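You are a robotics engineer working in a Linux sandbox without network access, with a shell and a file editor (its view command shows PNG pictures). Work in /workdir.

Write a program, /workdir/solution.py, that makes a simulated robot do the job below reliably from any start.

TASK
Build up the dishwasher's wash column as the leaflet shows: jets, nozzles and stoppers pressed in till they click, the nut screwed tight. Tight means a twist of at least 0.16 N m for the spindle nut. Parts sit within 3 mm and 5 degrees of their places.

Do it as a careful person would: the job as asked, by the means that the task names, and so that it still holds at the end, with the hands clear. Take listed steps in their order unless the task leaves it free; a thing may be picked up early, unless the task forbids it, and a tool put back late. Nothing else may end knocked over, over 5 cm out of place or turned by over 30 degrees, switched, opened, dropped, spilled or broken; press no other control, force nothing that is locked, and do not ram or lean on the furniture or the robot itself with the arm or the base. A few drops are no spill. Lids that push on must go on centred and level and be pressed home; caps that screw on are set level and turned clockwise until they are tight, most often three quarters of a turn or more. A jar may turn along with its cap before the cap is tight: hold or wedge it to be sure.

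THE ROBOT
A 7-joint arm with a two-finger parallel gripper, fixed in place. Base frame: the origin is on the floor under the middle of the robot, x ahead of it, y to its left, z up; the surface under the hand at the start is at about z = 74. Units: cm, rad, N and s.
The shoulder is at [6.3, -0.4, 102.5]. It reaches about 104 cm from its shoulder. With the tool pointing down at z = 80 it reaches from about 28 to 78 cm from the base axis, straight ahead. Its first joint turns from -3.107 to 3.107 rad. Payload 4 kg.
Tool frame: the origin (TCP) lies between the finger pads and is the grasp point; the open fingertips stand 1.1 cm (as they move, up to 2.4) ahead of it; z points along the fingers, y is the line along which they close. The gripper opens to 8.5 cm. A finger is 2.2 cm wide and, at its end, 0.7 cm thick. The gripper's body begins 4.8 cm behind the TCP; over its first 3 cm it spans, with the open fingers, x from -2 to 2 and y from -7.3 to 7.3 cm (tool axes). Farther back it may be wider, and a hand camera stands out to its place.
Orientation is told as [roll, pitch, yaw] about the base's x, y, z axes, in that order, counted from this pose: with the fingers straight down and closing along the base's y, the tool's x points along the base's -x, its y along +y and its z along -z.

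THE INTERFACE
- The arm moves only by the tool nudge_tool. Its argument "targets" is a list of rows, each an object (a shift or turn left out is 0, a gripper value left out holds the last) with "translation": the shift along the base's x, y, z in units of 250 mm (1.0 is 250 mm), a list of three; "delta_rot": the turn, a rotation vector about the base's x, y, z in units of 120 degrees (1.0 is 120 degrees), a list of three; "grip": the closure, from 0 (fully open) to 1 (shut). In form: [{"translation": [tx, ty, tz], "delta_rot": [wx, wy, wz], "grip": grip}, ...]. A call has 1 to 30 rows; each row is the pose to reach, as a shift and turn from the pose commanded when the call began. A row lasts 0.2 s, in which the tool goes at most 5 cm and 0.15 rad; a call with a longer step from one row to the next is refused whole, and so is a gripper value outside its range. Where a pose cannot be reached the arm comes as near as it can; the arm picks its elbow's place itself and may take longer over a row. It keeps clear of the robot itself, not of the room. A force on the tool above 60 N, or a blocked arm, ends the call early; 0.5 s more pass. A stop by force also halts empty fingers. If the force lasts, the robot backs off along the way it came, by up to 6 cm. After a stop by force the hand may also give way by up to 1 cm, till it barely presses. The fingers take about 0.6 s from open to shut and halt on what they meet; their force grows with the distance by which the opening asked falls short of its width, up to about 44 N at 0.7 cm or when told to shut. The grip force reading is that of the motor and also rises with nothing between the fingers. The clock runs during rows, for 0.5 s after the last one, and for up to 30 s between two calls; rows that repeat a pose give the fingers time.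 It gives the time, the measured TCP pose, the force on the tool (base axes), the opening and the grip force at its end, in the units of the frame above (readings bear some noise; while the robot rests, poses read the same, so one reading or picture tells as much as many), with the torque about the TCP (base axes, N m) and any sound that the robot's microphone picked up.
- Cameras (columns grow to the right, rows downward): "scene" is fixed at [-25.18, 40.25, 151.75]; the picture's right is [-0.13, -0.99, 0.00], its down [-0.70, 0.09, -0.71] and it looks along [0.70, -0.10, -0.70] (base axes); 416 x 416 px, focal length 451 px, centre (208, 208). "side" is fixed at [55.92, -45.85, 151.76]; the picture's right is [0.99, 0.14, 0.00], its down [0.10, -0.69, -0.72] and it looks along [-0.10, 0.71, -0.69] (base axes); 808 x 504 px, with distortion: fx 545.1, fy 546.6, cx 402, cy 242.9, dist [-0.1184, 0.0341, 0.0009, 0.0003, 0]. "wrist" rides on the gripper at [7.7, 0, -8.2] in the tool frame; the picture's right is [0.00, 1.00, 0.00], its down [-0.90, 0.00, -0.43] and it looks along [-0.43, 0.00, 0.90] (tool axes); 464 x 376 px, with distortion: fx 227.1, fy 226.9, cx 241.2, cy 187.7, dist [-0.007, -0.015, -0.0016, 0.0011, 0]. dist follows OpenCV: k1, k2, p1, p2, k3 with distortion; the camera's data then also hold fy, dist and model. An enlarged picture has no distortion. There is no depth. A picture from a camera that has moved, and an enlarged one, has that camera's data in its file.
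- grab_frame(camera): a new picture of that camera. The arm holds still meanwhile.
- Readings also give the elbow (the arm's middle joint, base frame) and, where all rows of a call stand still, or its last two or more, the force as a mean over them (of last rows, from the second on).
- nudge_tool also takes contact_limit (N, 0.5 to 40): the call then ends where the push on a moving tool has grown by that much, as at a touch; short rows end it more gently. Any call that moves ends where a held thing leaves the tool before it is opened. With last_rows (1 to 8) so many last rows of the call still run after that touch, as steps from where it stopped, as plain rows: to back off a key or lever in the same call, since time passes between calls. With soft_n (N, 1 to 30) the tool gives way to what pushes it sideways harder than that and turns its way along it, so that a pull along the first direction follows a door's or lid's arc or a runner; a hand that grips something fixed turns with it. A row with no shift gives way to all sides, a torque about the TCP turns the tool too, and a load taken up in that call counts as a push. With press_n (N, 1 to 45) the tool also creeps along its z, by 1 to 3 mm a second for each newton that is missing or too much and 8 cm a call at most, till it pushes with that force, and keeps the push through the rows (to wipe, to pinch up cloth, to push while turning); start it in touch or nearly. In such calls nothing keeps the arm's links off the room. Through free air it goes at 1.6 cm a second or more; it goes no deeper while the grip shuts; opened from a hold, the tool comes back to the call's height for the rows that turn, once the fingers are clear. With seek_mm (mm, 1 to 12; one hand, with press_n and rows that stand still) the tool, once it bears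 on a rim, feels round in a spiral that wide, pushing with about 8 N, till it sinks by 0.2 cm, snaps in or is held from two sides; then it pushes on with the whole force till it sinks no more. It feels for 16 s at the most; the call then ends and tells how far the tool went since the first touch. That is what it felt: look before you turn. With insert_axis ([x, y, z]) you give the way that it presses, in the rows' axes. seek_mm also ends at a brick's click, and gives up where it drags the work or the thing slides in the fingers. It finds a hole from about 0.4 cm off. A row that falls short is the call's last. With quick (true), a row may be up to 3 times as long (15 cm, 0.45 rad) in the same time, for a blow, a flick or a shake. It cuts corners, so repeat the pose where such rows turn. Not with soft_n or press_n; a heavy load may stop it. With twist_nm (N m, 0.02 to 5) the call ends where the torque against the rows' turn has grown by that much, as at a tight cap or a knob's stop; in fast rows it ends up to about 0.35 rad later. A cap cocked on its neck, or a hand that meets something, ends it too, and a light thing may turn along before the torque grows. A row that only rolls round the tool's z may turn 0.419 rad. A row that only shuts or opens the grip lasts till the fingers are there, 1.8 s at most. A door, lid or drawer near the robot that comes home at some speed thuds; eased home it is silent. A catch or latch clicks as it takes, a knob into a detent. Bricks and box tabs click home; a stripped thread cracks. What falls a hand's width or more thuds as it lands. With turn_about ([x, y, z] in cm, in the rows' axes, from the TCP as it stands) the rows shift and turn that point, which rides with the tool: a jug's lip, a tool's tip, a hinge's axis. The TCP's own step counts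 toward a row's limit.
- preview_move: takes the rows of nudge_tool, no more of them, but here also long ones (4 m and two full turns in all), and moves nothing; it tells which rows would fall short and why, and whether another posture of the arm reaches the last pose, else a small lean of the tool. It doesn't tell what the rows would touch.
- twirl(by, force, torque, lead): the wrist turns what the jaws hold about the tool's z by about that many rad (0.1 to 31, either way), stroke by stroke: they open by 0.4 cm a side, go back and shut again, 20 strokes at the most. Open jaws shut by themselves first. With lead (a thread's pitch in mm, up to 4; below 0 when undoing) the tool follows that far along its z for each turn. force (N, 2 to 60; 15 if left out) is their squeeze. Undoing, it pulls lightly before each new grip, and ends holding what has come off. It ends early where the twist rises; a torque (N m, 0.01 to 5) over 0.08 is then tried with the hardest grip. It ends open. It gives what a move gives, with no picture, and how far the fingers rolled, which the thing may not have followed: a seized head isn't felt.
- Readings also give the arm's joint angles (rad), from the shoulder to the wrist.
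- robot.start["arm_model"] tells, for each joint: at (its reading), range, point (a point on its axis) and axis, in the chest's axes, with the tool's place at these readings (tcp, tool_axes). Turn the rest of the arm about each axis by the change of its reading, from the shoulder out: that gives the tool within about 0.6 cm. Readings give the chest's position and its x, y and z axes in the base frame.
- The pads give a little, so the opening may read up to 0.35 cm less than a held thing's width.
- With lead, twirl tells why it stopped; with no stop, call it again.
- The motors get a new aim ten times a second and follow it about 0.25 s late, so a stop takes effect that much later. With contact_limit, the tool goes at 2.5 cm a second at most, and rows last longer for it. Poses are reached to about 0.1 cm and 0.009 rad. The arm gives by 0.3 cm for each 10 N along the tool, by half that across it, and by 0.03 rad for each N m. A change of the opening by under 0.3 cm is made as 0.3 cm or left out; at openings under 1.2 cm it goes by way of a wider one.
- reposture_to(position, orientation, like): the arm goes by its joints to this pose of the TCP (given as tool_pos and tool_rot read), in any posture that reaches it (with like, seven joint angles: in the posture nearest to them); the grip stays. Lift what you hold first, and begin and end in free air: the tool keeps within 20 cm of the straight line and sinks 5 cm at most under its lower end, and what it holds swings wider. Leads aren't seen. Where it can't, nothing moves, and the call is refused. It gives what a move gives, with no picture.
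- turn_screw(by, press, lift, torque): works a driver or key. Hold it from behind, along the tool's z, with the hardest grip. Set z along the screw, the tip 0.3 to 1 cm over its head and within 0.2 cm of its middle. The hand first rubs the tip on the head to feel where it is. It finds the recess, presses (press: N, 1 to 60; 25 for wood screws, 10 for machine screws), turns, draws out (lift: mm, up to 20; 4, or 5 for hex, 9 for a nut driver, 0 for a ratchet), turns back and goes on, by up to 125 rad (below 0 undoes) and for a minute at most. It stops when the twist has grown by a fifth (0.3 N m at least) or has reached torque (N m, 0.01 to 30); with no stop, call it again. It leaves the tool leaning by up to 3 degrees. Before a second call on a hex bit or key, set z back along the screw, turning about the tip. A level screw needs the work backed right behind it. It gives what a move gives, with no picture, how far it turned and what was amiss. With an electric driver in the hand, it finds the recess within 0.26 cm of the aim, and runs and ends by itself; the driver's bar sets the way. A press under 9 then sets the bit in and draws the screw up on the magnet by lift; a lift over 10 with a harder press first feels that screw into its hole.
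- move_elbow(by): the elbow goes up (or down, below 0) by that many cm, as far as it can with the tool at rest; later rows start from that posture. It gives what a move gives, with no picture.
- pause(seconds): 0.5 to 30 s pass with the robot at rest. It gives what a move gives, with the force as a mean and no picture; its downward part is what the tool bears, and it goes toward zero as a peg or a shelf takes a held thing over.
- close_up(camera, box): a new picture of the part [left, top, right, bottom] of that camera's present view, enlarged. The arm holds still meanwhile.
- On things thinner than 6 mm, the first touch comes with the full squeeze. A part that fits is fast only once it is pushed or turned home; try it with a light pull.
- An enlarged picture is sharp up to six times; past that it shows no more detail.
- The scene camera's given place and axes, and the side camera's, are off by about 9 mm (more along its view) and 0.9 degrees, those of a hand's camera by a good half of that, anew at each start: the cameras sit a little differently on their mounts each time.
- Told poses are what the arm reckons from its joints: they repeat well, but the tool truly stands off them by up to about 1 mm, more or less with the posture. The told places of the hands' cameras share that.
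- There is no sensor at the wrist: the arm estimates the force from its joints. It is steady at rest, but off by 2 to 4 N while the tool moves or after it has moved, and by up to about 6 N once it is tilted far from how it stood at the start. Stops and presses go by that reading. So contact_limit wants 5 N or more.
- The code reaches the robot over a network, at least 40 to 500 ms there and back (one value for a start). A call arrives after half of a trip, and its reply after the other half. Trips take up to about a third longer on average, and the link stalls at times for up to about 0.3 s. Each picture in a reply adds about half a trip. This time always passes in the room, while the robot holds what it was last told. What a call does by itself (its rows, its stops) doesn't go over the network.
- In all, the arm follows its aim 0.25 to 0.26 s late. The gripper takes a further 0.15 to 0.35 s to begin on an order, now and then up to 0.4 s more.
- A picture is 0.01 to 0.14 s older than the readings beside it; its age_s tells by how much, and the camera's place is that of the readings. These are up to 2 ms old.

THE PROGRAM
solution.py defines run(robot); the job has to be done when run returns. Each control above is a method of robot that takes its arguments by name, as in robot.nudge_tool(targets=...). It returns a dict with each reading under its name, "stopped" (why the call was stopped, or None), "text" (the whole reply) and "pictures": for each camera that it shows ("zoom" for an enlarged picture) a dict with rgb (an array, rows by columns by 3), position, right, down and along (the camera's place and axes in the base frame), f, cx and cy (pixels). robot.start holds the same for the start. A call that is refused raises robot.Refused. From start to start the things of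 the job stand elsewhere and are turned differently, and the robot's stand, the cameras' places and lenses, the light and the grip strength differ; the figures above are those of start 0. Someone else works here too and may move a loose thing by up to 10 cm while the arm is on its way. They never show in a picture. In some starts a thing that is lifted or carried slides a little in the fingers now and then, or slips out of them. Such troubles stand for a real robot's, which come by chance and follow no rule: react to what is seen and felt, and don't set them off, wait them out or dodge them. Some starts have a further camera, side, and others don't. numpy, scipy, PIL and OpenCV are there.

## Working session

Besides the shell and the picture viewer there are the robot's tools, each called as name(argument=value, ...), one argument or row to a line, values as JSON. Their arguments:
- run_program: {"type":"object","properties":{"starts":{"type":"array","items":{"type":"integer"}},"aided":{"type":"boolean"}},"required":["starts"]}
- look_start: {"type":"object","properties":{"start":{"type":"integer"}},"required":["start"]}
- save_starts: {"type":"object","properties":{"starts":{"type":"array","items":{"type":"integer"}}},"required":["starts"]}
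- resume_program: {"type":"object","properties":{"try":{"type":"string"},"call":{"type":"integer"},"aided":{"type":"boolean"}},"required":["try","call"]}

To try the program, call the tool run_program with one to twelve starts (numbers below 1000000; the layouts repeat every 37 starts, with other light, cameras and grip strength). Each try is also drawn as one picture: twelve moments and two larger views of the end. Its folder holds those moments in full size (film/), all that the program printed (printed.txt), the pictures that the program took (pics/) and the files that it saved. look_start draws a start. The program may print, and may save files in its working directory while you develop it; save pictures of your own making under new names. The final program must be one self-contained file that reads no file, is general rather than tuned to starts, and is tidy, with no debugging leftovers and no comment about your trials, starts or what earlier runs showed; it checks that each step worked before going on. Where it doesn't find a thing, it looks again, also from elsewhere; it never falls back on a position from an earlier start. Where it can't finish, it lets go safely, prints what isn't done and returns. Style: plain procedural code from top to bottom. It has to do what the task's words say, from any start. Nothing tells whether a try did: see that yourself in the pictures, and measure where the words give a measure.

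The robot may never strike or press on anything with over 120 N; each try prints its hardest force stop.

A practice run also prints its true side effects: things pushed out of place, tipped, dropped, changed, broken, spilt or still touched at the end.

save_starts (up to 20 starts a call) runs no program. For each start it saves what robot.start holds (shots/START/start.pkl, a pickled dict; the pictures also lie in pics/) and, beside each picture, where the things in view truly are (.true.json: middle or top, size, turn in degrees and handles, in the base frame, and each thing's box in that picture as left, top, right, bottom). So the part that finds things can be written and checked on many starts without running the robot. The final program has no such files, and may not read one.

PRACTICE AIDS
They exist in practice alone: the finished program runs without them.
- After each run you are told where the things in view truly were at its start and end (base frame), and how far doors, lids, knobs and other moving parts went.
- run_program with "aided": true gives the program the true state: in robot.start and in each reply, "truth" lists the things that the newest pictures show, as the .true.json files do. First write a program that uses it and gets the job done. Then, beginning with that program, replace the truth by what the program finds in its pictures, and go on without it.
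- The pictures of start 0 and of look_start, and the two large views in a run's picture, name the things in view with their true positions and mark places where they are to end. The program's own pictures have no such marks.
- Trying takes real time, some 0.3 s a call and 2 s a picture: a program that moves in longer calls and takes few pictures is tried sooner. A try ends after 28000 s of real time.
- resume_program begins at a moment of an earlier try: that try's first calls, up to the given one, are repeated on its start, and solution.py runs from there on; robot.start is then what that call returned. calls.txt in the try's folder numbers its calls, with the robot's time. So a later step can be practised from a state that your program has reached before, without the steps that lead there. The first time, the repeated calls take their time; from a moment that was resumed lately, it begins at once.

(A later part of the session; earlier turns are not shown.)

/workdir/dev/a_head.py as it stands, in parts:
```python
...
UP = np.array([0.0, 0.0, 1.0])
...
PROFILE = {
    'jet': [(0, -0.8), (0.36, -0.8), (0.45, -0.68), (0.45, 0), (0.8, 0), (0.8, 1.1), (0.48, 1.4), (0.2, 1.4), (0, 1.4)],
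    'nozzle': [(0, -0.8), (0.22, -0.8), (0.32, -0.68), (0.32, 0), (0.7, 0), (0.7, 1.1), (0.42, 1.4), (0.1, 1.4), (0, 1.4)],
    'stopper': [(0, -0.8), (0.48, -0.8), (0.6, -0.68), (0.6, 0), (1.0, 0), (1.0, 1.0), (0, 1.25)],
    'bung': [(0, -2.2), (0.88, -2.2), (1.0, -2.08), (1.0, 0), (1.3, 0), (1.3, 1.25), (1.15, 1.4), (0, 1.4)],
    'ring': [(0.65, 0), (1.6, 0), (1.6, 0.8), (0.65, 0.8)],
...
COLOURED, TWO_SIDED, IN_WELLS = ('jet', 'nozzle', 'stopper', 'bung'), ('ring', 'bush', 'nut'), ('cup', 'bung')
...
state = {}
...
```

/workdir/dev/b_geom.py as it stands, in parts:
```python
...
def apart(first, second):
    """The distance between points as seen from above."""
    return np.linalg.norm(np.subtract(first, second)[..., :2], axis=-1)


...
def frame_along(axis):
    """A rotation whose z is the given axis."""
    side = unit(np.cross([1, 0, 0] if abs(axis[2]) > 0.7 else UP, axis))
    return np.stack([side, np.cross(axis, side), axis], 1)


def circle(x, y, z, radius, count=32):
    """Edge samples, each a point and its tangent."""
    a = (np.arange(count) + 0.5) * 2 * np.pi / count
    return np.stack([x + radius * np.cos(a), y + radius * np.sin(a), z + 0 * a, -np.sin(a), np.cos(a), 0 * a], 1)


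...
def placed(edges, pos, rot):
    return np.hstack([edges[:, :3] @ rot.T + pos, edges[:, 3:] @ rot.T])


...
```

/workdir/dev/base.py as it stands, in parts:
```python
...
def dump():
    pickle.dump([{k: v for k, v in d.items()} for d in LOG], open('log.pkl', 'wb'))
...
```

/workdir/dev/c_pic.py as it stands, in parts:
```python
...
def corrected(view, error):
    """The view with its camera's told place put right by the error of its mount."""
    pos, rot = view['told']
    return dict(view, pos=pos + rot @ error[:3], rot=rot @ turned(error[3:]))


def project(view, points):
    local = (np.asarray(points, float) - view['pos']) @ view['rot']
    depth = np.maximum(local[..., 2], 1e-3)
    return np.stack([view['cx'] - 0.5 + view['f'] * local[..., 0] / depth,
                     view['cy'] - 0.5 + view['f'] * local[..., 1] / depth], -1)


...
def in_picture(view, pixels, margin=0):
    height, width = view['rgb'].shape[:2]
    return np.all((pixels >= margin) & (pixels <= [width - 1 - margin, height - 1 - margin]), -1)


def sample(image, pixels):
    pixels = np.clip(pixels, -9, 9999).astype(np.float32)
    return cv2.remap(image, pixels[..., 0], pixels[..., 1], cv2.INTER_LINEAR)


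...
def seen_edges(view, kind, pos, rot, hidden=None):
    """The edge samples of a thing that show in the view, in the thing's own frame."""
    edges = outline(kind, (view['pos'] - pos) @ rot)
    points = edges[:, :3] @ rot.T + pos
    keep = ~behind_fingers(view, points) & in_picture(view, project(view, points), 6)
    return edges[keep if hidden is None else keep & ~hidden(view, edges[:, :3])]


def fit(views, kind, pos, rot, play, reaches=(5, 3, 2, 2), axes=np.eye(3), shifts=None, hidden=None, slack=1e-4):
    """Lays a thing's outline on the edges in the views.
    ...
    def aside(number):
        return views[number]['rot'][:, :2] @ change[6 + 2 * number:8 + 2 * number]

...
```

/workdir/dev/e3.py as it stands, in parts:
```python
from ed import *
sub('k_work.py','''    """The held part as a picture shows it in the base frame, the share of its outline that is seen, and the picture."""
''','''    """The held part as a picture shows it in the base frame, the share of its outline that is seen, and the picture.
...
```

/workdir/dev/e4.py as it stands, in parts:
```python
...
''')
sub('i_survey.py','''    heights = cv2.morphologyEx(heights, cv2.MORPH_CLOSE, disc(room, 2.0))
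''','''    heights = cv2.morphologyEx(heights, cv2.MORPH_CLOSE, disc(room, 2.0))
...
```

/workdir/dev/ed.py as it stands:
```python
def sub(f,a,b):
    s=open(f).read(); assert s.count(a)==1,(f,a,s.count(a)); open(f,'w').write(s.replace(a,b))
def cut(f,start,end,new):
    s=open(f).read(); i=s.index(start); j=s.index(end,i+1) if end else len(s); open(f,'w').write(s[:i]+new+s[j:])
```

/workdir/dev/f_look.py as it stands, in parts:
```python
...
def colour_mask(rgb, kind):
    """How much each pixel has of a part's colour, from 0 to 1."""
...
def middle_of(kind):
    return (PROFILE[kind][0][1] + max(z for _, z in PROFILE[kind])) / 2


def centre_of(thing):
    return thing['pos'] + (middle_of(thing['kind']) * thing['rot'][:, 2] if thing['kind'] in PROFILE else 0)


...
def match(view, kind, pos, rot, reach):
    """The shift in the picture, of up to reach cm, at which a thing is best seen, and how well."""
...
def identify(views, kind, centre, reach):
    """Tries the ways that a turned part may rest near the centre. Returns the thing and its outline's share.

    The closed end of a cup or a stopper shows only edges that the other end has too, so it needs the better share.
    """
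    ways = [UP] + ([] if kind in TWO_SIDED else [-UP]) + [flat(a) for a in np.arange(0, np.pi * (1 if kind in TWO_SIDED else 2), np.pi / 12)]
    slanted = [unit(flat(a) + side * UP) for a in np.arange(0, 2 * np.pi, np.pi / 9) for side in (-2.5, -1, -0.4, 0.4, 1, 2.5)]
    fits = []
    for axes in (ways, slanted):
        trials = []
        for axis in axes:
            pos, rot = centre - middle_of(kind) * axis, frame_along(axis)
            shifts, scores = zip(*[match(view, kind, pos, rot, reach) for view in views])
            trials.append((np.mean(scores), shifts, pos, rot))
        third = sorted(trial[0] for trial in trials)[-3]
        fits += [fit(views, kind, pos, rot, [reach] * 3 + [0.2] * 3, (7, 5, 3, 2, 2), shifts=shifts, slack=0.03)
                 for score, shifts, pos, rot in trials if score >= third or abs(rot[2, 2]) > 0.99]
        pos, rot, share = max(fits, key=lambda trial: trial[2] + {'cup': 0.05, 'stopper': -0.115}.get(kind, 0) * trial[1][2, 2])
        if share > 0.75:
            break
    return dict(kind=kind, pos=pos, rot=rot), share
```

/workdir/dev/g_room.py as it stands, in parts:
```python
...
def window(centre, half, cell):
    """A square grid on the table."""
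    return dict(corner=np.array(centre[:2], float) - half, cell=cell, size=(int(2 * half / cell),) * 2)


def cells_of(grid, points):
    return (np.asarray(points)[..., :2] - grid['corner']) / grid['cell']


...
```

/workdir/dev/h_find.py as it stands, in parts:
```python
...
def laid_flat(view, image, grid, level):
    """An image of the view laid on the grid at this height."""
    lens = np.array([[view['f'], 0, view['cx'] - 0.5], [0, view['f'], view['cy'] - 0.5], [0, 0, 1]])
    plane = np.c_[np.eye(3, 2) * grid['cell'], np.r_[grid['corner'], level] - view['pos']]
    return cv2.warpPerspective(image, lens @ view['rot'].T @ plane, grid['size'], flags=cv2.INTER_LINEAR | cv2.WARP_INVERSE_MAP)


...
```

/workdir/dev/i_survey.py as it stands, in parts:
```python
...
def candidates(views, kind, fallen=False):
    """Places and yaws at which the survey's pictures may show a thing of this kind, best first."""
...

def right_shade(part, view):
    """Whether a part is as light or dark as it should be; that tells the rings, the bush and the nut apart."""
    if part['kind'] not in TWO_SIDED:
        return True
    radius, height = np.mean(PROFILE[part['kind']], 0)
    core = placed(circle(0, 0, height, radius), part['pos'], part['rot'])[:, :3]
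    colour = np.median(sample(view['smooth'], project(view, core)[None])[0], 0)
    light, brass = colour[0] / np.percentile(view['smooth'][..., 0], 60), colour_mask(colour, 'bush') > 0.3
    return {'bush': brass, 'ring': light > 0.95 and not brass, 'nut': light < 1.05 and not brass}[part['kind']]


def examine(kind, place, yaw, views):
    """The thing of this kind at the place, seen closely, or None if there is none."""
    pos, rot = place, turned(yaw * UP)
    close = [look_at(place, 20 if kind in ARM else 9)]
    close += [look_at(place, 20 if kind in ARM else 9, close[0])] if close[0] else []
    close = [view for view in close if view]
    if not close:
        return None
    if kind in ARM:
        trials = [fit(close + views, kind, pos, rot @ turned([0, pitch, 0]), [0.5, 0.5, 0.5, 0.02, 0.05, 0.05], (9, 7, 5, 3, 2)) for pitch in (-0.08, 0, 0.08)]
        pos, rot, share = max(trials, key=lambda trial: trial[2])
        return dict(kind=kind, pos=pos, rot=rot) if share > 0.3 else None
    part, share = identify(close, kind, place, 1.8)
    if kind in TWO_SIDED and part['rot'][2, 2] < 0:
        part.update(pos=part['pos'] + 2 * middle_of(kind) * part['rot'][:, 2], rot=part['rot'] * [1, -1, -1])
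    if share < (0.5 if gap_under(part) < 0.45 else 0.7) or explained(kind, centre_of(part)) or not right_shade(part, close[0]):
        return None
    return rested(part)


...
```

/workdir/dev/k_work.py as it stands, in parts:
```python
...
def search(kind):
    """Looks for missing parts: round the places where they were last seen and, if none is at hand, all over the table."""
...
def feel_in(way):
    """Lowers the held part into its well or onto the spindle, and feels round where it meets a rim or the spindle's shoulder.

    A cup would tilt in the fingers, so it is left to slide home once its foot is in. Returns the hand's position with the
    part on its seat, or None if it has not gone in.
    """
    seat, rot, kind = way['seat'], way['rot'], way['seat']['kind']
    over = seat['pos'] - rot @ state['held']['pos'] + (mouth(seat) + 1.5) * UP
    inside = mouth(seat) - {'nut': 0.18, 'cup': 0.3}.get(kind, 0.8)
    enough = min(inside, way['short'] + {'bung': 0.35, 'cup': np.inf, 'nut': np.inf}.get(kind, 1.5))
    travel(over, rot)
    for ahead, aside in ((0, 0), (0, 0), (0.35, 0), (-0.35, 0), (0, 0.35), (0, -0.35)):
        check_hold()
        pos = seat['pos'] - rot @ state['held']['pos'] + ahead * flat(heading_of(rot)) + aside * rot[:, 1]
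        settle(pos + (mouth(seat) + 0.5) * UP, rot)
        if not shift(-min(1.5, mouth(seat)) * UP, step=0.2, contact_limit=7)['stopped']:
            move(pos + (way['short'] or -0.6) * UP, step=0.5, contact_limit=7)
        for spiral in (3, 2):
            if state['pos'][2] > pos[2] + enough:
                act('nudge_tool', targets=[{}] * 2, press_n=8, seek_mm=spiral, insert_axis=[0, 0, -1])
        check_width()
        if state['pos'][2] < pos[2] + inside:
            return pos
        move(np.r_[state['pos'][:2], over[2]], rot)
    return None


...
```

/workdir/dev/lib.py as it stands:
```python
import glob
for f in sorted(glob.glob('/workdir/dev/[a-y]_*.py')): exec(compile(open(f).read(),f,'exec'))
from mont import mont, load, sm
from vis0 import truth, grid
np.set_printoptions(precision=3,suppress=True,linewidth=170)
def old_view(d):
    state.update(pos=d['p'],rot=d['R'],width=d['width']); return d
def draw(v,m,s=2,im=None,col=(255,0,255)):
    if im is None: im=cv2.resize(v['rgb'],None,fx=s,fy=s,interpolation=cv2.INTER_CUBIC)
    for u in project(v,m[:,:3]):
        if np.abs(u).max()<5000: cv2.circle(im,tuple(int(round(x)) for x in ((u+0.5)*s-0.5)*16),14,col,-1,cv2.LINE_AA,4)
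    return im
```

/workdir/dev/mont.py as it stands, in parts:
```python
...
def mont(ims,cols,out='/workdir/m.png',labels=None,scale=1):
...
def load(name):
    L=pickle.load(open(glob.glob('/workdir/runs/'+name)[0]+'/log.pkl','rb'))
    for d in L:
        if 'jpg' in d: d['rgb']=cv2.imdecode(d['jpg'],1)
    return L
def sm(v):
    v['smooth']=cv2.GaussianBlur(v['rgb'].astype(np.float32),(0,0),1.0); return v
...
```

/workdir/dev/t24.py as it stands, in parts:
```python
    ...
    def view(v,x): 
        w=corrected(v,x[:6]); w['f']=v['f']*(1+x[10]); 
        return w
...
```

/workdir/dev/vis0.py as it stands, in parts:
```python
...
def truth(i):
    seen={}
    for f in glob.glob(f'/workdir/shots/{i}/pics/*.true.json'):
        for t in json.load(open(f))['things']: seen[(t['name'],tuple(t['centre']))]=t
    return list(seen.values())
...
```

```bash
cd /workdir/dev; python3 - <<'E'
from ed import *
f='k_work.py'
sub(f,"""    A cup would tilt in the fingers, so it is left to slide home once its foot is in. Returns the hand's position with the
    part on its seat, or None if it has not gone in.""","""    That would tilt a cup in the fingers, so a cup is only lifted and tried a little aside. Returns the hand's position with
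    the part on its seat, or None if it has not gone in.""")
sub(f,"{'nut': 0.18, 'cup': 0.3}.get(kind, 0.8)","{'nut': 0.18, 'cup': 1.1}.get(kind, 0.8)")
sub(f,"{'bung': 0.35, 'cup': np.inf, 'nut': np.inf}.get(kind, 1.5))","{'bung': 0.35, 'nut': np.inf}.get(kind, 1.5))")
sub(f,"((0, 0), (0, 0), (0.35, 0), (-0.35, 0), (0, 0.35), (0, -0.35)):","((0, 0), (-0.2, 0), (0.2, 0), (0, 0.25), (0, -0.25), (-0.45, 0), (0.45, 0)):")
sub(f,"            if state['pos'][2] > pos[2] + enough:","            if state['pos'][2] > pos[2] + enough and kind != 'cup':")
E
grep "identify cup\|cal " ../runs/037_start116/out.txt | cut -c1-150 | head -30; cat pv.py; python3 - <<'E'
import sys; sys.path.insert(0,'/workdir/dev')
from vis0 import truth
for s in range(20):
    print(s,[(t['centre'],t['tilt']) for t in truth(s) if 'cup' in t['name']], [(t['centre'],t['tilt']) for t in truth(s) if 'nut' in t['name']])
E
```

```text
   89  78 cal True [ 0.43  0.08  1.    0.   -0.    0.01] [53.73 29.59 76.98]
  189 147   identify cup [70.73 21.39 75.98] share 0.53 [70.8  21.49 76.14] [ 0.02 -0.01 -1.  ] #68
  195 151   identify cup [61.93 12.59 75.98] share 0.21 [61.29 12.9  73.67] [ 0.02 -0.13  0.99] #70
  203 155   identify cup [46.13 62.79 75.98] share 0.13 [46.07 63.91 73.5 ] [-0.   -0.13  0.99] #72
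  216 160   identify cup [85.33  1.39 75.98] share 0.33 [86.21  0.15 75.09] [ 0.71  0.7  -0.01] #74
  278 202   identify cup [67.33 12.79 75.98] share 0.73 [67.29 12.93 76.23] [-0. -0.  1.] #87
  284 206   identify cup [63.33 27.59 75.98] share 0.26 [63.08 27.84 76.27] [0.69 0.72 0.03] #89
  291 210   identify cup [73.33 12.99 75.98] share 0.31 [72.64 13.19 74.83] [ 0.72  0.7  -0.03] #91
  361 270   identify cup [45.13 67.39 75.98] share 0.13 [45.   68.15 75.77] [-0.01 -0.07  1.  ] #116
  366 274   identify cup [45.53 63.19 75.98] share 0.14 [46.1  64.37 72.8 ] [-0.16 -0.14  0.98] #118
  380 280   identify cup [87.33 -1.01 75.98] share 0.35 [87.24 -1.92 74.95] [ 0.71  0.7  -0.07] #120
  390 285   identify cup [94.93 -0.61 75.98] share 0.11 [96.15 -0.07 74.6 ] [0.1  0.03 0.99] #122
  400 289   identify cup [45.53 68.19 76.43] share 0.34 [47.06 69.13 74.86] [-0.7  -0.   -0.71] #124
  407 293   identify cup [51.73 38.79 76.43] share 0.35 [51.99 38.99 77.34] [-0.7  -0.72 -0.02] #126
  415 297   identify cup [62.93 28.19 76.43] share 0.33 [63.07 27.88 76.38] [0.69 0.72 0.03] #128
  424 302   identify cup [85.53  1.99 76.43] share 0.33 [86.37  0.45 74.06] [ 0.71  0.71 -0.  ] #130
  462 343   identify cup [23.33 58.99 75.98] share 0.16 [23.25 60.12 74.12] [ 0.19 -0.39  0.9 ] #154
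  474 349   identify cup [44.93 66.79 75.98] share 0.22 [43.43 65.93 74.77] [-0.69 -0.7   0.15] #156
  479 353   identify cup [63.33 54.79 75.98] share 0.31 [64.48 55.74 76.08] [-0.03  0.39 -0.92] #158
  487 358   identify cup [85.53  1.39 75.98] share 0.38 [86.31  2.1  76.14] [ 0.71 -0.71 -0.02] #160
  497 362   identify cup [51.93 38.99 76.43] share 0.33 [52.   39.02 77.48] [-0.7  -0.72 -0.02] #162
  505 366   identify cup [65.73 -5.81 76.43] share 0.25 [67.2  -5.95 73.68] [ 0.66 -0.73 -0.19] #164
  516 371   identify cup [77.73 34.79 76.43] share 0.27 [79.55 35.54 76.26] [-0.17 -0.18 -0.97] #166
  526 377   identify cup [80.73 30.59 76.43] share 0.16 [81.5  31.68 75.64] [-0.05 -0.05  1.  ] #168
  576 423   identify cup [44.93 67.19 75.98] share 0.22 [43.85 65.63 75.21] [-0.7  -0.7   0.16] #194
  583 428   identify cup [46.93 67.39 75.98] share 0.26 [46.7  69.2  72.36] [-0.08 -0.1   0.99] #196
  588 432   identify cup [45.53 62.59 75.98] share 0.11 [46.34 63.68 73.63] [-0.09 -0.1   0.99] #198
  599 436   identify cup [94.93 -0.41 75.98] share 0.13 [95.19 -0.33 75.85] [ 0.06 -0.05  1.  ] #200
  610 441   identify cup [98.93 12.99 76.43] share 0.26 [97.96 11.98 75.87] [ 0.73  0.68 -0.03] #202
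  618 445   identify cup [51.93 38.79 76.43] share 0.29 [51.05 38.76 77.34] [-0.72  0.69  0.01] #204
# pv.py RUN idx cols scale : pictures with the fitted outlines
import sys; sys.path.insert(0,'/workdir/dev')
from lib import *
L=load(sys.argv[1]); byn={d['n']:d for d in L if 'n' in d}
a=sys.argv[2]
idx=eval(a) if a[0]=='[' or a.startswith('range') else [n for n,d in byn.items() if any(x in str(d['tag']) for x in a.split(','))]
ims=[]
for n in idx:
    v=byn[n]; im=v['rgb'].copy()
    if len(sys.argv)<6:
      for (kind,pos,rot),col in zip(v.get('fits',[]),[(0,255,0),(255,0,255),(0,255,255),(255,255,0)]*9):
        e=seen_edges(v,kind,pos,rot) if 'hand' in v else outline(kind,None)
        if len(e): im=draw(v,placed(e,pos,rot),1,im,col)
    ims.append(im)
mont(ims,int(sys.argv[3]),labels=[f"{n} {byn[n]['tag']}" for n in idx],scale=float(sys.argv[4]))
0 [([43.0, 50.9, 76.1], 0), ([68.7, 26.2, 76.1], 0)] []
1 [([48.5, 47.7, 76.1], 0), ([74.7, 20.6, 76.1], 0)] []
2 [([41.5, 53.5, 76.1], 0), ([67.0, 30.6, 76.1], 0)] []
3 [([44.7, 47.3, 76.1], 0), ([76.9, 26.5, 76.1], 0)] []
4 [([33.7, 56.2, 76.1], 0), ([64.1, 36.1, 76.1], 0)] []
5 [([48.6, 69.6, 75.7], 0), ([70.8, 21.4, 76.1], 0)] []
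6 [([45.2, 60.1, 76.1], 0), ([71.5, 36.7, 76.1], 0)] []
7 [([45.5, 51.7, 76.1], 0), ([73.3, 30.0, 76.1], 0)] []
8 [([41.7, 56.6, 76.1], 0), ([66.6, 29.9, 76.1], 0)] []
9 [([33.5, 49.7, 76.1], 0), ([64.3, 28.7, 76.1], 0)] []
10 [([52.3, 53.1, 76.1], 0), ([74.2, 23.9, 76.1], 0)] []
11 [([43.1, 55.5, 76.1], 0), ([69.0, 34.1, 76.1], 0)] []
12 [([49.3, 47.3, 76.1], 0), ([94.9, 26.3, 75.7], 0)] []
13 [([40.2, 41.4, 76.1], 0), ([71.4, 19.8, 76.1], 0)] []
14 [([41.7, 56.6, 76.1], 0), ([65.3, 29.6, 76.1], 0)] []
15 [([41.7, 51.5, 76.1], 0), ([63.6, 21.8, 76.1], 0)] []
16 [([37.5, 56.1, 76.1], 0), ([63.9, 27.5, 76.1], 0)] []
17 [([34.2, 54.2, 76.1], 0), ([57.1, 28.8, 76.1], 0)] []
18 [([39.1, 51.3, 76.1], 0), ([66.5, 30.6, 76.1], 0)] []
19 [([57.5, -5.1, 76.1], 0), ([59.5, -41.5, 76.1], 0)] []
```

```bash
cd /workdir/dev; cat > t53.py <<'E'
from lib import *
import pickle,sys
L=load('037_start116'); S=[d for d in L if d.get('tag')=='state'][-1]
state.update(S['state'])
views=[corrected(sm(d),state['camera error']) for d in L[:40] if d.get('tag')=='survey']
P=np.array([48.6,69.6,75.7]); ims=[]
for v in views:
    u=project(v,P)
    if in_picture(v,u,5):
        x,y=np.int32(u); im=cv2.copyMakeBorder(v['rgb'],60,60,60,60,0)[y:y+120,x:x+120]; ims.append(cv2.resize(im,None,fx=2,fy=2,interpolation=cv2.INTER_CUBIC))
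byn={d['n']:d for d in L if 'n' in d}
ims+=[cv2.resize(byn[n]['rgb'],None,fx=.52,fy=.52,interpolation=cv2.INTER_AREA) for n in (67,68,71,72,115,116,123,124,195,196)]
mont(ims,5)
print([ (np.round(p,1)) for p,_ in candidates(views,'cup')[:12]])
E
python3 t53.py
```

```text
[array([70.7, 21.4, 76. ]), array([59.3, 26.2, 76. ]), array([50.3, 35. , 76. ]), array([61.9, 12.6, 76. ]), array([53.7, 29.4, 76. ]), array([48.5, 69.4, 76. ]), array([58.9,  7. , 76. ]), array([42.1, 42.2, 76. ]), array([79.1, 19. , 76. ]), array([34.5, 33. , 76. ]), array([30.5, 53.8, 76. ]), array([38.1, 72. , 76. ])]
```

View /workdir/m.png

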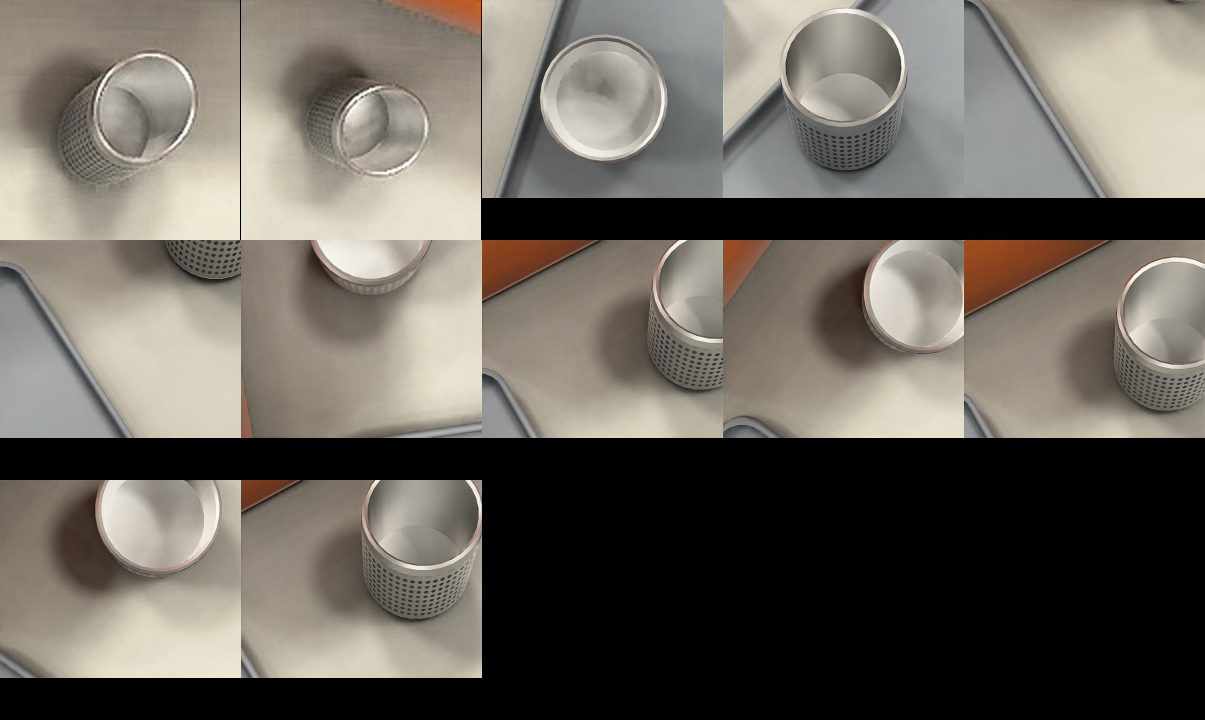

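```bash
cd /workdir/dev; cat g_room.py | sed -n 1,75p; cat > t54.py <<'E'
from lib import *
L=load('037_start116'); S=[d for d in L if d.get('tag')=='state'][-1]
state.update(S['state']); C=S['clutter']; room=state['room']
P=np.array([48.6,69.6,75.7]); x,y=np.int32(cells_of(room,P))
print((C[y-16:y+24:2,x-24:x+16:2]-74).round(0).astype(int)[::-1])
views=[corrected(sm(d),state['camera error']) for d in L[:40] if d.get('tag')=='survey']
g=window(P,20,0.08)
im=sum(laid_flat(v,v['rgb'].astype(np.float32),g,74) for v in views)/ (1e-3+sum(laid_flat(v,np.ones(v['rgb'].shape,np.float32),g,74) for v in views))
c=C[y-50:y+50,x-50:x+50]
mont([np.uint8(im)[::-1],cv2.resize(np.uint8(np.clip((c-74)*10,0,255)),None,fx=5,fy=5,interpolation=0)[::-1]],2)
E
python3 t54.py
```

```text
# ---------------------------------------------------------------- the room and the way through it

def window(centre, half, cell):
    """A square grid on the table."""
    return dict(corner=np.array(centre[:2], float) - half, cell=cell, size=(int(2 * half / cell),) * 2)


def cells_of(grid, points):
    return (np.asarray(points)[..., :2] - grid['corner']) / grid['cell']


def value_at(grid, values, points):
    x, y = np.moveaxis(np.clip(cells_of(grid, points) + 0.5, 0, grid['size'][0] - 1).astype(int), -1, 0)
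    return values[y, x]


def disc(grid, radius):
    return cv2.getStructuringElement(cv2.MORPH_ELLIPSE, (2 * round(radius / grid['cell']) + 1,) * 2)


def lattice(xs, ys, zs):
    return np.stack(np.meshgrid(xs, ys, zs), -1).reshape(-1, 3)


def slab(x, y, length, width, low, high):
    return lattice([x - length / 2, x + length / 2], [y - width / 2, y + width / 2], [low, high])


def frustum(first, second):
    return np.vstack([circle(0, 0, z, r, 24)[:, :3] for r, z in (first, second)])


def solids(kind):
    """A thing as convex solids, each given by its corners in the thing's own frame."""
    if kind == 'column':
        return [slab(0, 0, *BLOCK[:2], -BLOCK[2], 0), frustum((1.7, 0), (1.7, BOSS_HEIGHT))]
    if kind == 'spindle':
        return [frustum((0.6, 0), (0.6, SPINDLE_HEIGHT))]
    if kind in TRAY:
        tray, (length, width) = TRAY[kind], TRAY_SIZE
        return ([slab(0, 0, length, width, 0, 0), slab(tray['rack'][0], 0, tray['rack'][1], 2.4, 0, 1.0)]
                + [piece for side in (-1, 1) for piece in (slab(side * (length - RIM) / 2, 0, RIM, width, 0, 0.6),
                                                           slab(0, side * (width - RIM) / 2, length, RIM, 0, 0.6),
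                                                           slab(side * 11, tray['rests'], 0.8, 4.4, 0, 0.8))])
    if kind in ARM:
        arm = ARM[kind]
        return ([slab(share * arm['length'], 0, arm['length'] / 16, arm['width'], -arm['depth'], 0) for share in np.arange(-7.5, 8) / 16]
                + [frustum((arm['hub'][0], 0), arm['hub'])])
    return [frustum(*pair) for pair in zip(PROFILE[kind], PROFILE[kind][1:])]


def solids_of(thing):
    if ('solids', thing['kind']) not in state:
        state['solids', thing['kind']] = solids(thing['kind'])
    return [corners @ thing['rot'].T + thing['pos'] for corners in state['solids', thing['kind']]]


def height_map(grid, things):
    """The height of the table, of these things and of what else stands on it, over a grid."""
    heights = np.full(grid['size'], state['table'], np.float32)
    for corners in sorted((corners for thing in things for corners in solids_of(thing)), key=lambda corners: corners[:, 2].max()):
        cv2.fillConvexPoly(heights, cv2.convexHull(np.int32(cells_of(grid, corners) * 16)), corners[:, 2].max(), shift=4)
    room = state['room']
    onto = np.c_[np.eye(2) * grid['cell'] / room['cell'], cells_of(room, grid['corner'])]
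    return np.maximum(heights, cv2.warpAffine(state['clutter'], onto, grid['size'], flags=cv2.INTER_NEAREST | cv2.WARP_INVERSE_MAP))


def others(*left_out):
    return [thing for thing in state['things'] if not any(thing is other for other in left_out)]


def room_map(things, margin):
    return cv2.dilate(height_map(state['room'], things), disc(state['room'], margin))
[[14 14 14 14 12 12 11  9  9  9  9  9  9  0  0  0  0  0  0  0]
 [14 14 14 13 12 11  9  9  9  9  9  9  9  0  0  0  0  0  0  0]
 [14 14 13 13 12  9  9  9  9  9  9  9  0  0  0  0  0  0  0  0]
 [14 14 13 13 12  9  9  9  9  9  9  4  0  0  0  0  0  0  0  0]
 [13 13 13 13 12  9  9  9  9  9  4  4  0  0  0  0  0  0  0  0]
 [12 13 13 13  9  9  9  9  9  5  4  4  0  0  0  0  0  0  0  0]
 [10 10 13 10  9  9  9  9  5  5  4  4  4  4  0  0  0  0  0  0]
 [10 10 10  9  9  9  9  5  5  5  5  4  4  4  4  0  0  0  0  0]
 [ 9 10  9  9  9  9  4  4  4  5  5  5  5  4  4  0  0  0  0  0]
 [ 9 10  9  9  0  0  0  0  4  4  5  5  5  4  4  0  0  0  0  0]
 [ 9  9  9  0  0  0  0  0  0  4  5  5  5  5  4  4  0  0  0  0]
 [ 9  9  9  0  0  0  0  0  0  4  5  5  5  5  5  5  0  0  0  0]
 [ 9  9  0  0  0  0  0  0  0  4  4  5  5  5  5  5  0  0  0  0]
 [ 6  0  0  0  0  0  0  0  0  4  4  4  4  5  5  5  0  0  0  0]
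 [ 0  0  0  0  0  0  0  0  0  0  0  4  4  4  0  0  0  0  0  0]
 [ 0  0  0  0  0  0  0  0  0  0  0  0  0  0  0  0  0  0  0  0]
 [ 0  0  0  0  0  0  0  0  0  0  0  0  0  0  0  0  0  0  0  0]
 [ 0  0  0  0  0  0  0  0  0  0  0  0  0  0  0  0  0  0  0  0]
 [ 0  0  0  0  0  0  0  0  0  0  0  0  0  0  0  0  0  0  0  0]
 [ 0  0  0  0  0  0  0  0  0  0  0  0  0  0  0  0  0  0  0  0]]
```

View /workdir/m.png

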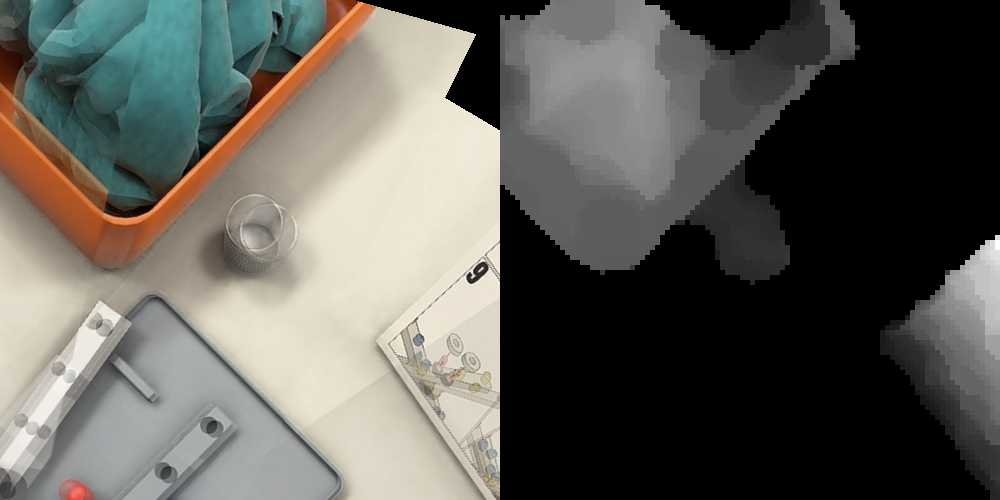

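```bash
cd /workdir/dev; cat > t55.py <<'E'
from lib import *
L=load('037_start116'); S=[d for d in L if d.get('tag')=='state'][-1]
state.update(S['state']); byn={d['n']:d for d in L if 'n' in d}
views=[sm(byn[67]),sm(byn[68])]; centre=byn[68]['ask'][1]; kind='cup'; ims=[]
for axis in (UP,-UP):
    pos, rot = centre - middle_of(kind) * axis, frame_along(axis)
    shifts, scores = zip(*[match(view, kind, pos, rot, 1.8) for view in views])
    for sh in (shifts,None):
        p,r,s=fit(views, kind, pos, rot, [1.8] * 3 + [0.2] * 3, (7, 5, 3, 2, 2), shifts=sh, slack=0.03)
        print(axis,shifts,scores,centre_of(dict(kind=kind,pos=p,rot=r)),r[:,2],s)
        if sh: ims+=[draw(v,placed(seen_edges(v,kind,p,r),p,r),1) for v in views]
mont(ims,2,scale=1.3)
E
python3 t55.py; cat t46.py
```

```text
[0. 0. 1.] (array([4, 0]), array([0, 0])) (np.float32(0.85857874), np.float32(0.6877471)) [70.777 21.385 75.993] [-0.003 -0.002  1.   ] 0.5079917
[0. 0. 1.] (array([4, 0]), array([0, 0])) (np.float32(0.85857874), np.float32(0.6877471)) [70.784 21.362 76.032] [-0.003 -0.003  1.   ] 0.67347664
[-0. -0. -1.] (array([-4, -4]), array([  8, -12])) (np.float32(0.7027167), np.float32(0.5875086)) [70.801 21.496 76.121] [ 0.02  -0.012 -1.   ] 0.5300698
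[-0. -0. -1.] (array([-4, -4]), array([  8, -12])) (np.float32(0.7027167), np.float32(0.5875086)) [70.745 21.454 75.993] [ 0.005  0.047 -0.999] 0.55234414
from lib import *
import pickle
sets=pickle.load(open('/tmp/cupsets.pkl','rb'))
def use(p): PROFILE['cup']=p; state.pop(('section','cup'),None)
def flip(pos,rot): return pos+3.4*rot[:,2], rot*[1,-1,-1]
def one(v,p,r):
    sh=[match(w,'cup',p,r,1.8)[0] for w in v]
    return fit(v,'cup',p,r,[1.8]*3+[0.2]*3,(7,5,3,2,2),shifts=sh,slack=0.03)[2]
for p in ([(0,0),(1.9,0),(2.15,0.4),(2.15,3.1),(2.15,3.4),(1.95,3.4),(1.95,0.28),(0,0.28)],
          [(0,0),(1.9,0),(2.15,0.4),(2.15,3.4),(1.95,3.4),(1.95,0.28),(0,0.28)]):
    use(p)
    print(' '.join('%.2f/%.2f'%(one(v,p,r),one(v,*flip(p,r))) for v,p,r in sets))
    print([ (np.round(identify(v,'cup',p+1.7*r[:,2],1.8)[0]['rot'][:,2]@r[:,2],2).item()) for v,p,r in sets[:8]])
```

View /workdir/m.png

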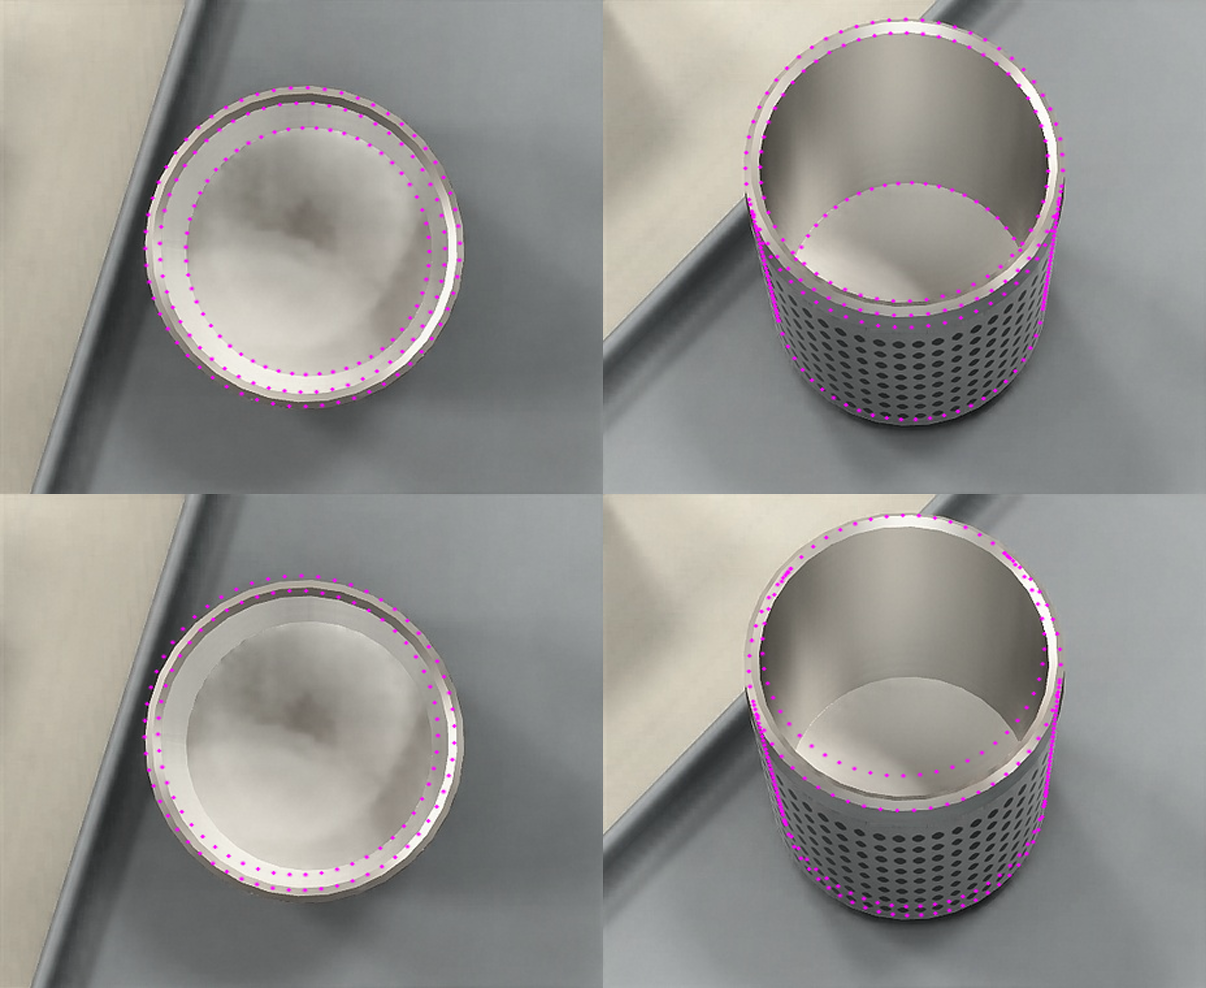

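```bash
cd /workdir/dev; cat > t56.py <<'E'
from lib import *
import pickle,re,os
if not os.path.exists('/tmp/idsets.pkl'):
    sets=[]
    for f in sorted(glob.glob('/workdir/runs/03[1-7]_*/log.pkl')):
        L=pickle.load(open(f,'rb')); s=int(re.search(r'start(\d+)',f).group(1))
        first=[i for i,d in enumerate(L) if d.get('tag')=='state'][0]
        S=[d for d in L if d.get('tag')=='state'][-1]['state']
        for i,d in enumerate(L):
            if 'ask' in d and L[i-1].get('tag')=='examine' and d['ask'][0] in ('cup','ring','bush','nut'):
                sets.append(dict(run=f.split('/')[-2],s=s,n=d['n'],first=i<first,ask=d['ask'],fit=d['fits'][0],views=[L[i-1],d]))
    pickle.dump(sets,open('/tmp/idsets.pkl','wb'))
sets=pickle.load(open('/tmp/idsets.pkl','rb'))
def dec(d):
    d=dict(d); d['rgb']=cv2.imdecode(d['jpg'],1); return sm(d)
if __name__=='__main__':
    import collections
    print(collections.Counter((e['ask'][0],e['first']) for e in sets))
    cups=[e for e in sets if e['ask'][0]=='cup' and e['first'] and any('cup' in t['name'] and apart(t['centre'],e['ask'][1])<1 for t in truth(e['s']%37))]
    def use(p): PROFILE['cup']=p; state.pop(('section','cup'),None)
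    for p in ([(0,0),(1.9,0),(2.15,0.4),(2.15,3.1),(2.15,3.4),(1.95,3.4),(1.95,0.28),(0,0.28)],
              [(0,0),(1.9,0),(2.15,0.4),(2.15,3.1),(2.15,3.4),(2.05,3.4),(1.94,3.28),(1.94,0.28),(0,0.28)],
              [(0,0),(1.9,0),(2.15,0.4),(2.15,3.1),(2.15,3.4),(2.03,3.4),(1.93,3.25),(1.93,0.28),(0,0.28)],):
        use(p); R=[]
        for e in cups[::2]:
            v=[dec(d) for d in e['views']]; row=[]
            for axis in (UP,-UP):
                pos, rot = e['ask'][1] - 1.7 * axis, frame_along(axis)
                shifts, scores = zip(*[match(view, 'cup', pos, rot, 1.8) for view in v])
                p_,r,s=fit(v,'cup', pos, rot, [1.8] * 3 + [0.2] * 3, (7, 5, 3, 2, 2), shifts=shifts, slack=0.03)
                s2=max(fit(v,'cup', p_+0.1*o, r, [1.8] * 3 + [0.2] * 3, (3, 2, 2), slack=0.03)[2] for o in np.vstack([np.eye(3),-np.eye(3)]))
                row+=[np.mean(scores),s,max(s,s2)]
            R.append(row)
        R=np.array(R); D=R[:,:3]-R[:,3:]
        print(len(R),R.mean(0),'min up',R[:,:3].min(0),'margin',D.mean(0),D.min(0),np.sort(D[:,1])[:4])
E
time python3 t56.py
```

```text
Counter({('ring', True): 104, ('cup', True): 103, ('cup', False): 67, ('bush', True): 54, ('nut', True): 50, ('bush', False): 30, ('ring', False): 3})
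48 [0.759 0.748 0.76  0.648 0.528 0.587] min up [0.669 0.5   0.503] margin [0.11  0.221 0.173] [ 0.033 -0.022 -0.048] [-0.022  0.024  0.038  0.121]
48 [0.711 0.674 0.697 0.648 0.528 0.585] min up [0.658 0.473 0.507] margin [0.062 0.146 0.112] [-0.017 -0.057 -0.043] [-0.057  0.023  0.032  0.043]
48 [0.675 0.55  0.602 0.648 0.528 0.585] min up [0.627 0.399 0.477] margin [0.027 0.022 0.016] [-0.026 -0.155 -0.133] [-0.155 -0.133 -0.096 -0.096]
real	0m49.627s
user	0m47.572s
sys	0m0.476s
```

```bash
cd /workdir/dev; cat > t57.py <<'E'
from lib import *
import pickle
sets=pickle.load(open('/tmp/cupsets.pkl','rb'))
def flip(pos,rot): return pos+3.4*rot[:,2], rot*[1,-1,-1]
def one(v,p,r):
    sh,sc=zip(*[match(w,'cup',p,r,1.8) for w in v])
    return np.mean(sc),fit(v,'cup',p,r,[1.8]*3+[0.2]*3,(7,5,3,2,2),shifts=sh,slack=0.03)[2]
for v,p,r in sets:
    if r[2,2]<0.9: print(r[:,2], np.round(one(v,p,r),2), np.round(one(v,*flip(p,r)),2))
print(len(sets))
E
python3 t57.py
cat > t58.py <<'E'
from t56 import *
ims=[];lab=[]
for e in sets:
    k=e['ask'][0]
    if k=='cup': continue
    c=centre_of(dict(kind=k,pos=e['fit'][1],rot=e['fit'][2]))
    T=[t for t in truth(e['s']%37) if apart(t['centre'],c)<1]
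    name=T[0]['name'] if T else '?'
    row=[]
    for d in e['views']:
        v=dec(d); pos,rot=e['fit'][1:]
        if rot[2,2]<0: pos,rot=pos+2*middle_of(k)*rot[:,2],rot*[1,-1,-1]
        radius,height=np.mean(PROFILE[k],0)
        R,H=np.max(PROFILE[k],0)
        pts=np.vstack([circle(0,0,H,r)[:,:3] for r in (0.85,R-0.15)]+[circle(0,0,z,R-0.1)[:,:3] for z in (0.25*H,0.5*H)])
        px=sample(v['smooth'],project(v,pts@rot.T+pos)[None])[0]
        row+=[np.median(px[:,0])/np.percentile(v['smooth'][...,0],60),np.mean(colour_mask(px,'bush')>0.3),np.median(px[:,0])]
    e['row']=row; e['name']=name
import collections
G=collections.defaultdict(list)
for e in sets:
    if 'row' in e: G[e['ask'][0],e['name'],e['first']].append(e['row'])
for k,r in G.items():
    r=np.array(r); print(k,len(r),'\n   min',r.min(0),'\n   max',r.max(0), '\n   maxlight',np.sort(r[:,[0,3]].max(1))[[0,-1]],'minlight',np.sort(r[:,[0,3]].min(1))[[0,-1]],'brass',np.sort(r[:,[1,4]].max(1))[[0,-1]])
E
python3 t58.py
```

```text
[-0.235 -0.972  0.014] [0.64 0.75] [0.44 0.53]
[-0.247 -0.969  0.018] [0.56 0.64] [0.45 0.45]
29
('ring', 'slip ring', True) 93 
   min [  1.135   0.    185.532   1.161   0.    202.323] 
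   max [  2.019   0.    254.893   1.997   0.    254.595] 
   maxlight [1.203 2.019] minlight [1.135 1.991] brass [0. 0.]
('bush', 'spacer bush', True) 48 
   min [  0.921   0.172 124.137   0.959   0.25  152.64 ] 
   max [  1.696   1.    254.541   1.884   1.    254.089] 
   maxlight [1.072 1.884] minlight [0.921 1.696] brass [0.266 1.   ]
('nut', '?', True) 48 
   min [ 0.511  0.    58.356  0.508  0.    66.712] 
   max [  0.763   0.    136.611   0.771   0.    120.875] 
   maxlight [0.526 0.771] minlight [0.508 0.758] brass [0. 0.]
('bush', '?', False) 24 
   min [ 0.359  0.    91.206  0.241  0.    59.071] 
   max [  1.658   0.875 254.541   1.23    0.922 254.519] 
   maxlight [0.359 1.658] minlight [0.241 1.076] brass [0.    0.922]
('bush', '?', True) 5 
   min [  0.78    0.    127.302   0.89    0.    124.364] 
   max [  1.007   0.523 189.885   1.062   0.516 153.86 ] 
   maxlight [0.925 1.062] minlight [0.78 1.  ] brass [0.    0.523]
('nut', 'spacer bush', True) 2 
   min [  0.918   0.203 141.999   0.691   0.305 114.039] 
   max [  0.936   0.242 154.392   0.877   0.547 142.978] 
   maxlight [0.918 0.936] minlight [0.691 0.877] brass [0.305 0.547]
('ring', '?', True) 7 
   min [ 0.529  0.    61.632  0.535  0.    73.573] 
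   max [  1.233   0.555 128.189   0.938   0.383 128.231] 
   maxlight [0.535 1.233] minlight [0.529 0.927] brass [0.    0.555]
('ring', 'spacer bush', True) 4 
   min [  0.873   0.25  140.538   0.928   0.453 166.797] 
   max [  0.923   0.25  201.821   0.979   0.547 191.973] 
   maxlight [0.928 0.979] minlight [0.873 0.923] brass [0.453 0.547]
('bush', 'rinse nozzle', True) 1 
   min [  0.931   0.273 149.59    0.762   0.32   90.482] 
   max [  0.931   0.273 149.59    0.762   0.32   90.482] 
   maxlight [0.931 0.931] minlight [0.762 0.762] brass [0.32 0.32]
('bush', 'spacer bush', False) 6 
   min [  0.958   0.203 192.607   0.994   0.266 165.272] 
   max [  1.499   1.    254.561   1.609   0.938 254.041] 
   maxlight [1.299 1.609] minlight [0.958 1.499] brass [0.562 1.   ]
('ring', '?', False) 1 
   min [  1.801   0.    241.596   1.741   0.    209.093] 
   max [  1.801   0.    241.596   1.741   0.    209.093] 
   maxlight [1.801 1.801] minlight [1.741 1.741] brass [0. 0.]
('ring', 'slip ring', False) 2 
   min [  1.848   0.    219.77    1.773   0.    218.152] 
   max [  1.896   0.    221.523   1.935   0.    252.623] 
   maxlight [1.848 1.935] minlight [1.773 1.896] brass [0. 0.]
```

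```bash
cd /workdir/dev; python3 - <<'E'
from ed import *
f='i_survey.py'
cut(f,"def right_shade(","def examine(",'''def right_shade(part, views):
    """Whether a part is as light, dark or brassy as it should be; that tells the rings, the bush and the nut apart."""
    if part['kind'] not in TWO_SIDED:
        return True
    radius, height = np.max(PROFILE[part['kind']], 0)
    body = np.vstack([circle(0, 0, share * height, r) for r, share in ((0.85, 1), (radius - 0.15, 1), (radius - 0.1, 0.5), (radius - 0.1, 0.25))])
    colours = [sample(view['smooth'], project(view, placed(body, part['pos'], part['rot'])[None, :, :3]))[0] for view in views]
    light = [np.median(colour[:, 0]) / np.percentile(view['smooth'][..., 0], 60) for colour, view in zip(colours, views)]
    brass = max(np.mean(colour_mask(colour, 'bush') > 0.3) for colour in colours) > 0.12
    return {'bush': brass, 'ring': max(light) > 0.9 and not brass, 'nut': min(light) < 1.05 and not brass}[part['kind']]


''')
sub(f,"not right_shade(part, close[0])","not right_shade(part, close)")
sub('f_look.py',"{'cup': 0.05, 'stopper': -0.115}","{'cup': 0.07, 'stopper': -0.115}")
E
grep -n "def examine" -B4 i_survey.py | head; cat > t59.py <<'E'
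from t56 import *
import collections
G=collections.defaultdict(list)
for e in [e for e in sets if e['first'] and e['ask'][0]!='cup'][::3]:
    k=e['ask'][0]
    c=centre_of(dict(kind=k,pos=e['fit'][1],rot=e['fit'][2]))
    T=[t for t in truth(e['s']%37) if apart(t['centre'],c)<1]
    name=T[0]['name'] if T else '?'+k
    v=[dec(d) for d in e['views']]
    for k2 in TWO_SIDED:
        p,s=identify(v,k2,c,1.8)
        if p['rot'][2,2]<0: p.update(pos=p['pos'] + 2 * middle_of(k2) * p['rot'][:, 2], rot=p['rot'] * [1, -1, -1])
        G[name,k2].append((s,right_shade(p,v)))
for k in sorted(G):
    r=np.array(G[k]); print(k,len(r),'share',r[:,0].min().round(2),r[:,0].max().round(2),'shade',r[:,1].mean().round(2))
E
time python3 t59.py
```

```text
188-    brass = max(np.mean(colour_mask(colour, 'bush') > 0.3) for colour in colours) > 0.12
189-    return {'bush': brass, 'ring': max(light) > 0.9 and not brass, 'nut': min(light) < 1.05 and not brass}[part['kind']]
190-
191-
192:def examine(kind, place, yaw, views):
('?bush', 'bush') 1 share 0.45 0.45 shade 0.0
('?bush', 'nut') 1 share 0.53 0.53 shade 1.0
('?bush', 'ring') 1 share 0.47 0.47 shade 1.0
('?nut', 'bush') 19 share 0.2 0.34 shade 0.0
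('?nut', 'nut') 19 share 0.66 0.83 shade 1.0
('?nut', 'ring') 19 share 0.61 0.78 shade 0.0
('?ring', 'bush') 1 share 0.3 0.3 shade 1.0
('?ring', 'nut') 1 share 0.22 0.22 shade 0.0
('?ring', 'ring') 1 share 0.43 0.43 shade 0.0
('rinse nozzle', 'bush') 1 share 0.28 0.28 shade 1.0
('rinse nozzle', 'nut') 1 share 0.34 0.34 shade 0.0
('rinse nozzle', 'ring') 1 share 0.35 0.35 shade 0.0
('slip ring', 'bush') 30 share 0.18 0.5 shade 0.0
('slip ring', 'nut') 30 share 0.53 0.71 shade 0.0
('slip ring', 'ring') 30 share 0.87 0.98 shade 1.0
('spacer bush', 'bush') 18 share 0.81 0.94 shade 1.0
('spacer bush', 'nut') 18 share 0.22 0.41 shade 0.0
('spacer bush', 'ring') 18 share 0.24 0.43 shade 0.0
real	2m30.589s
user	2m27.616s
sys	0m0.095s
```

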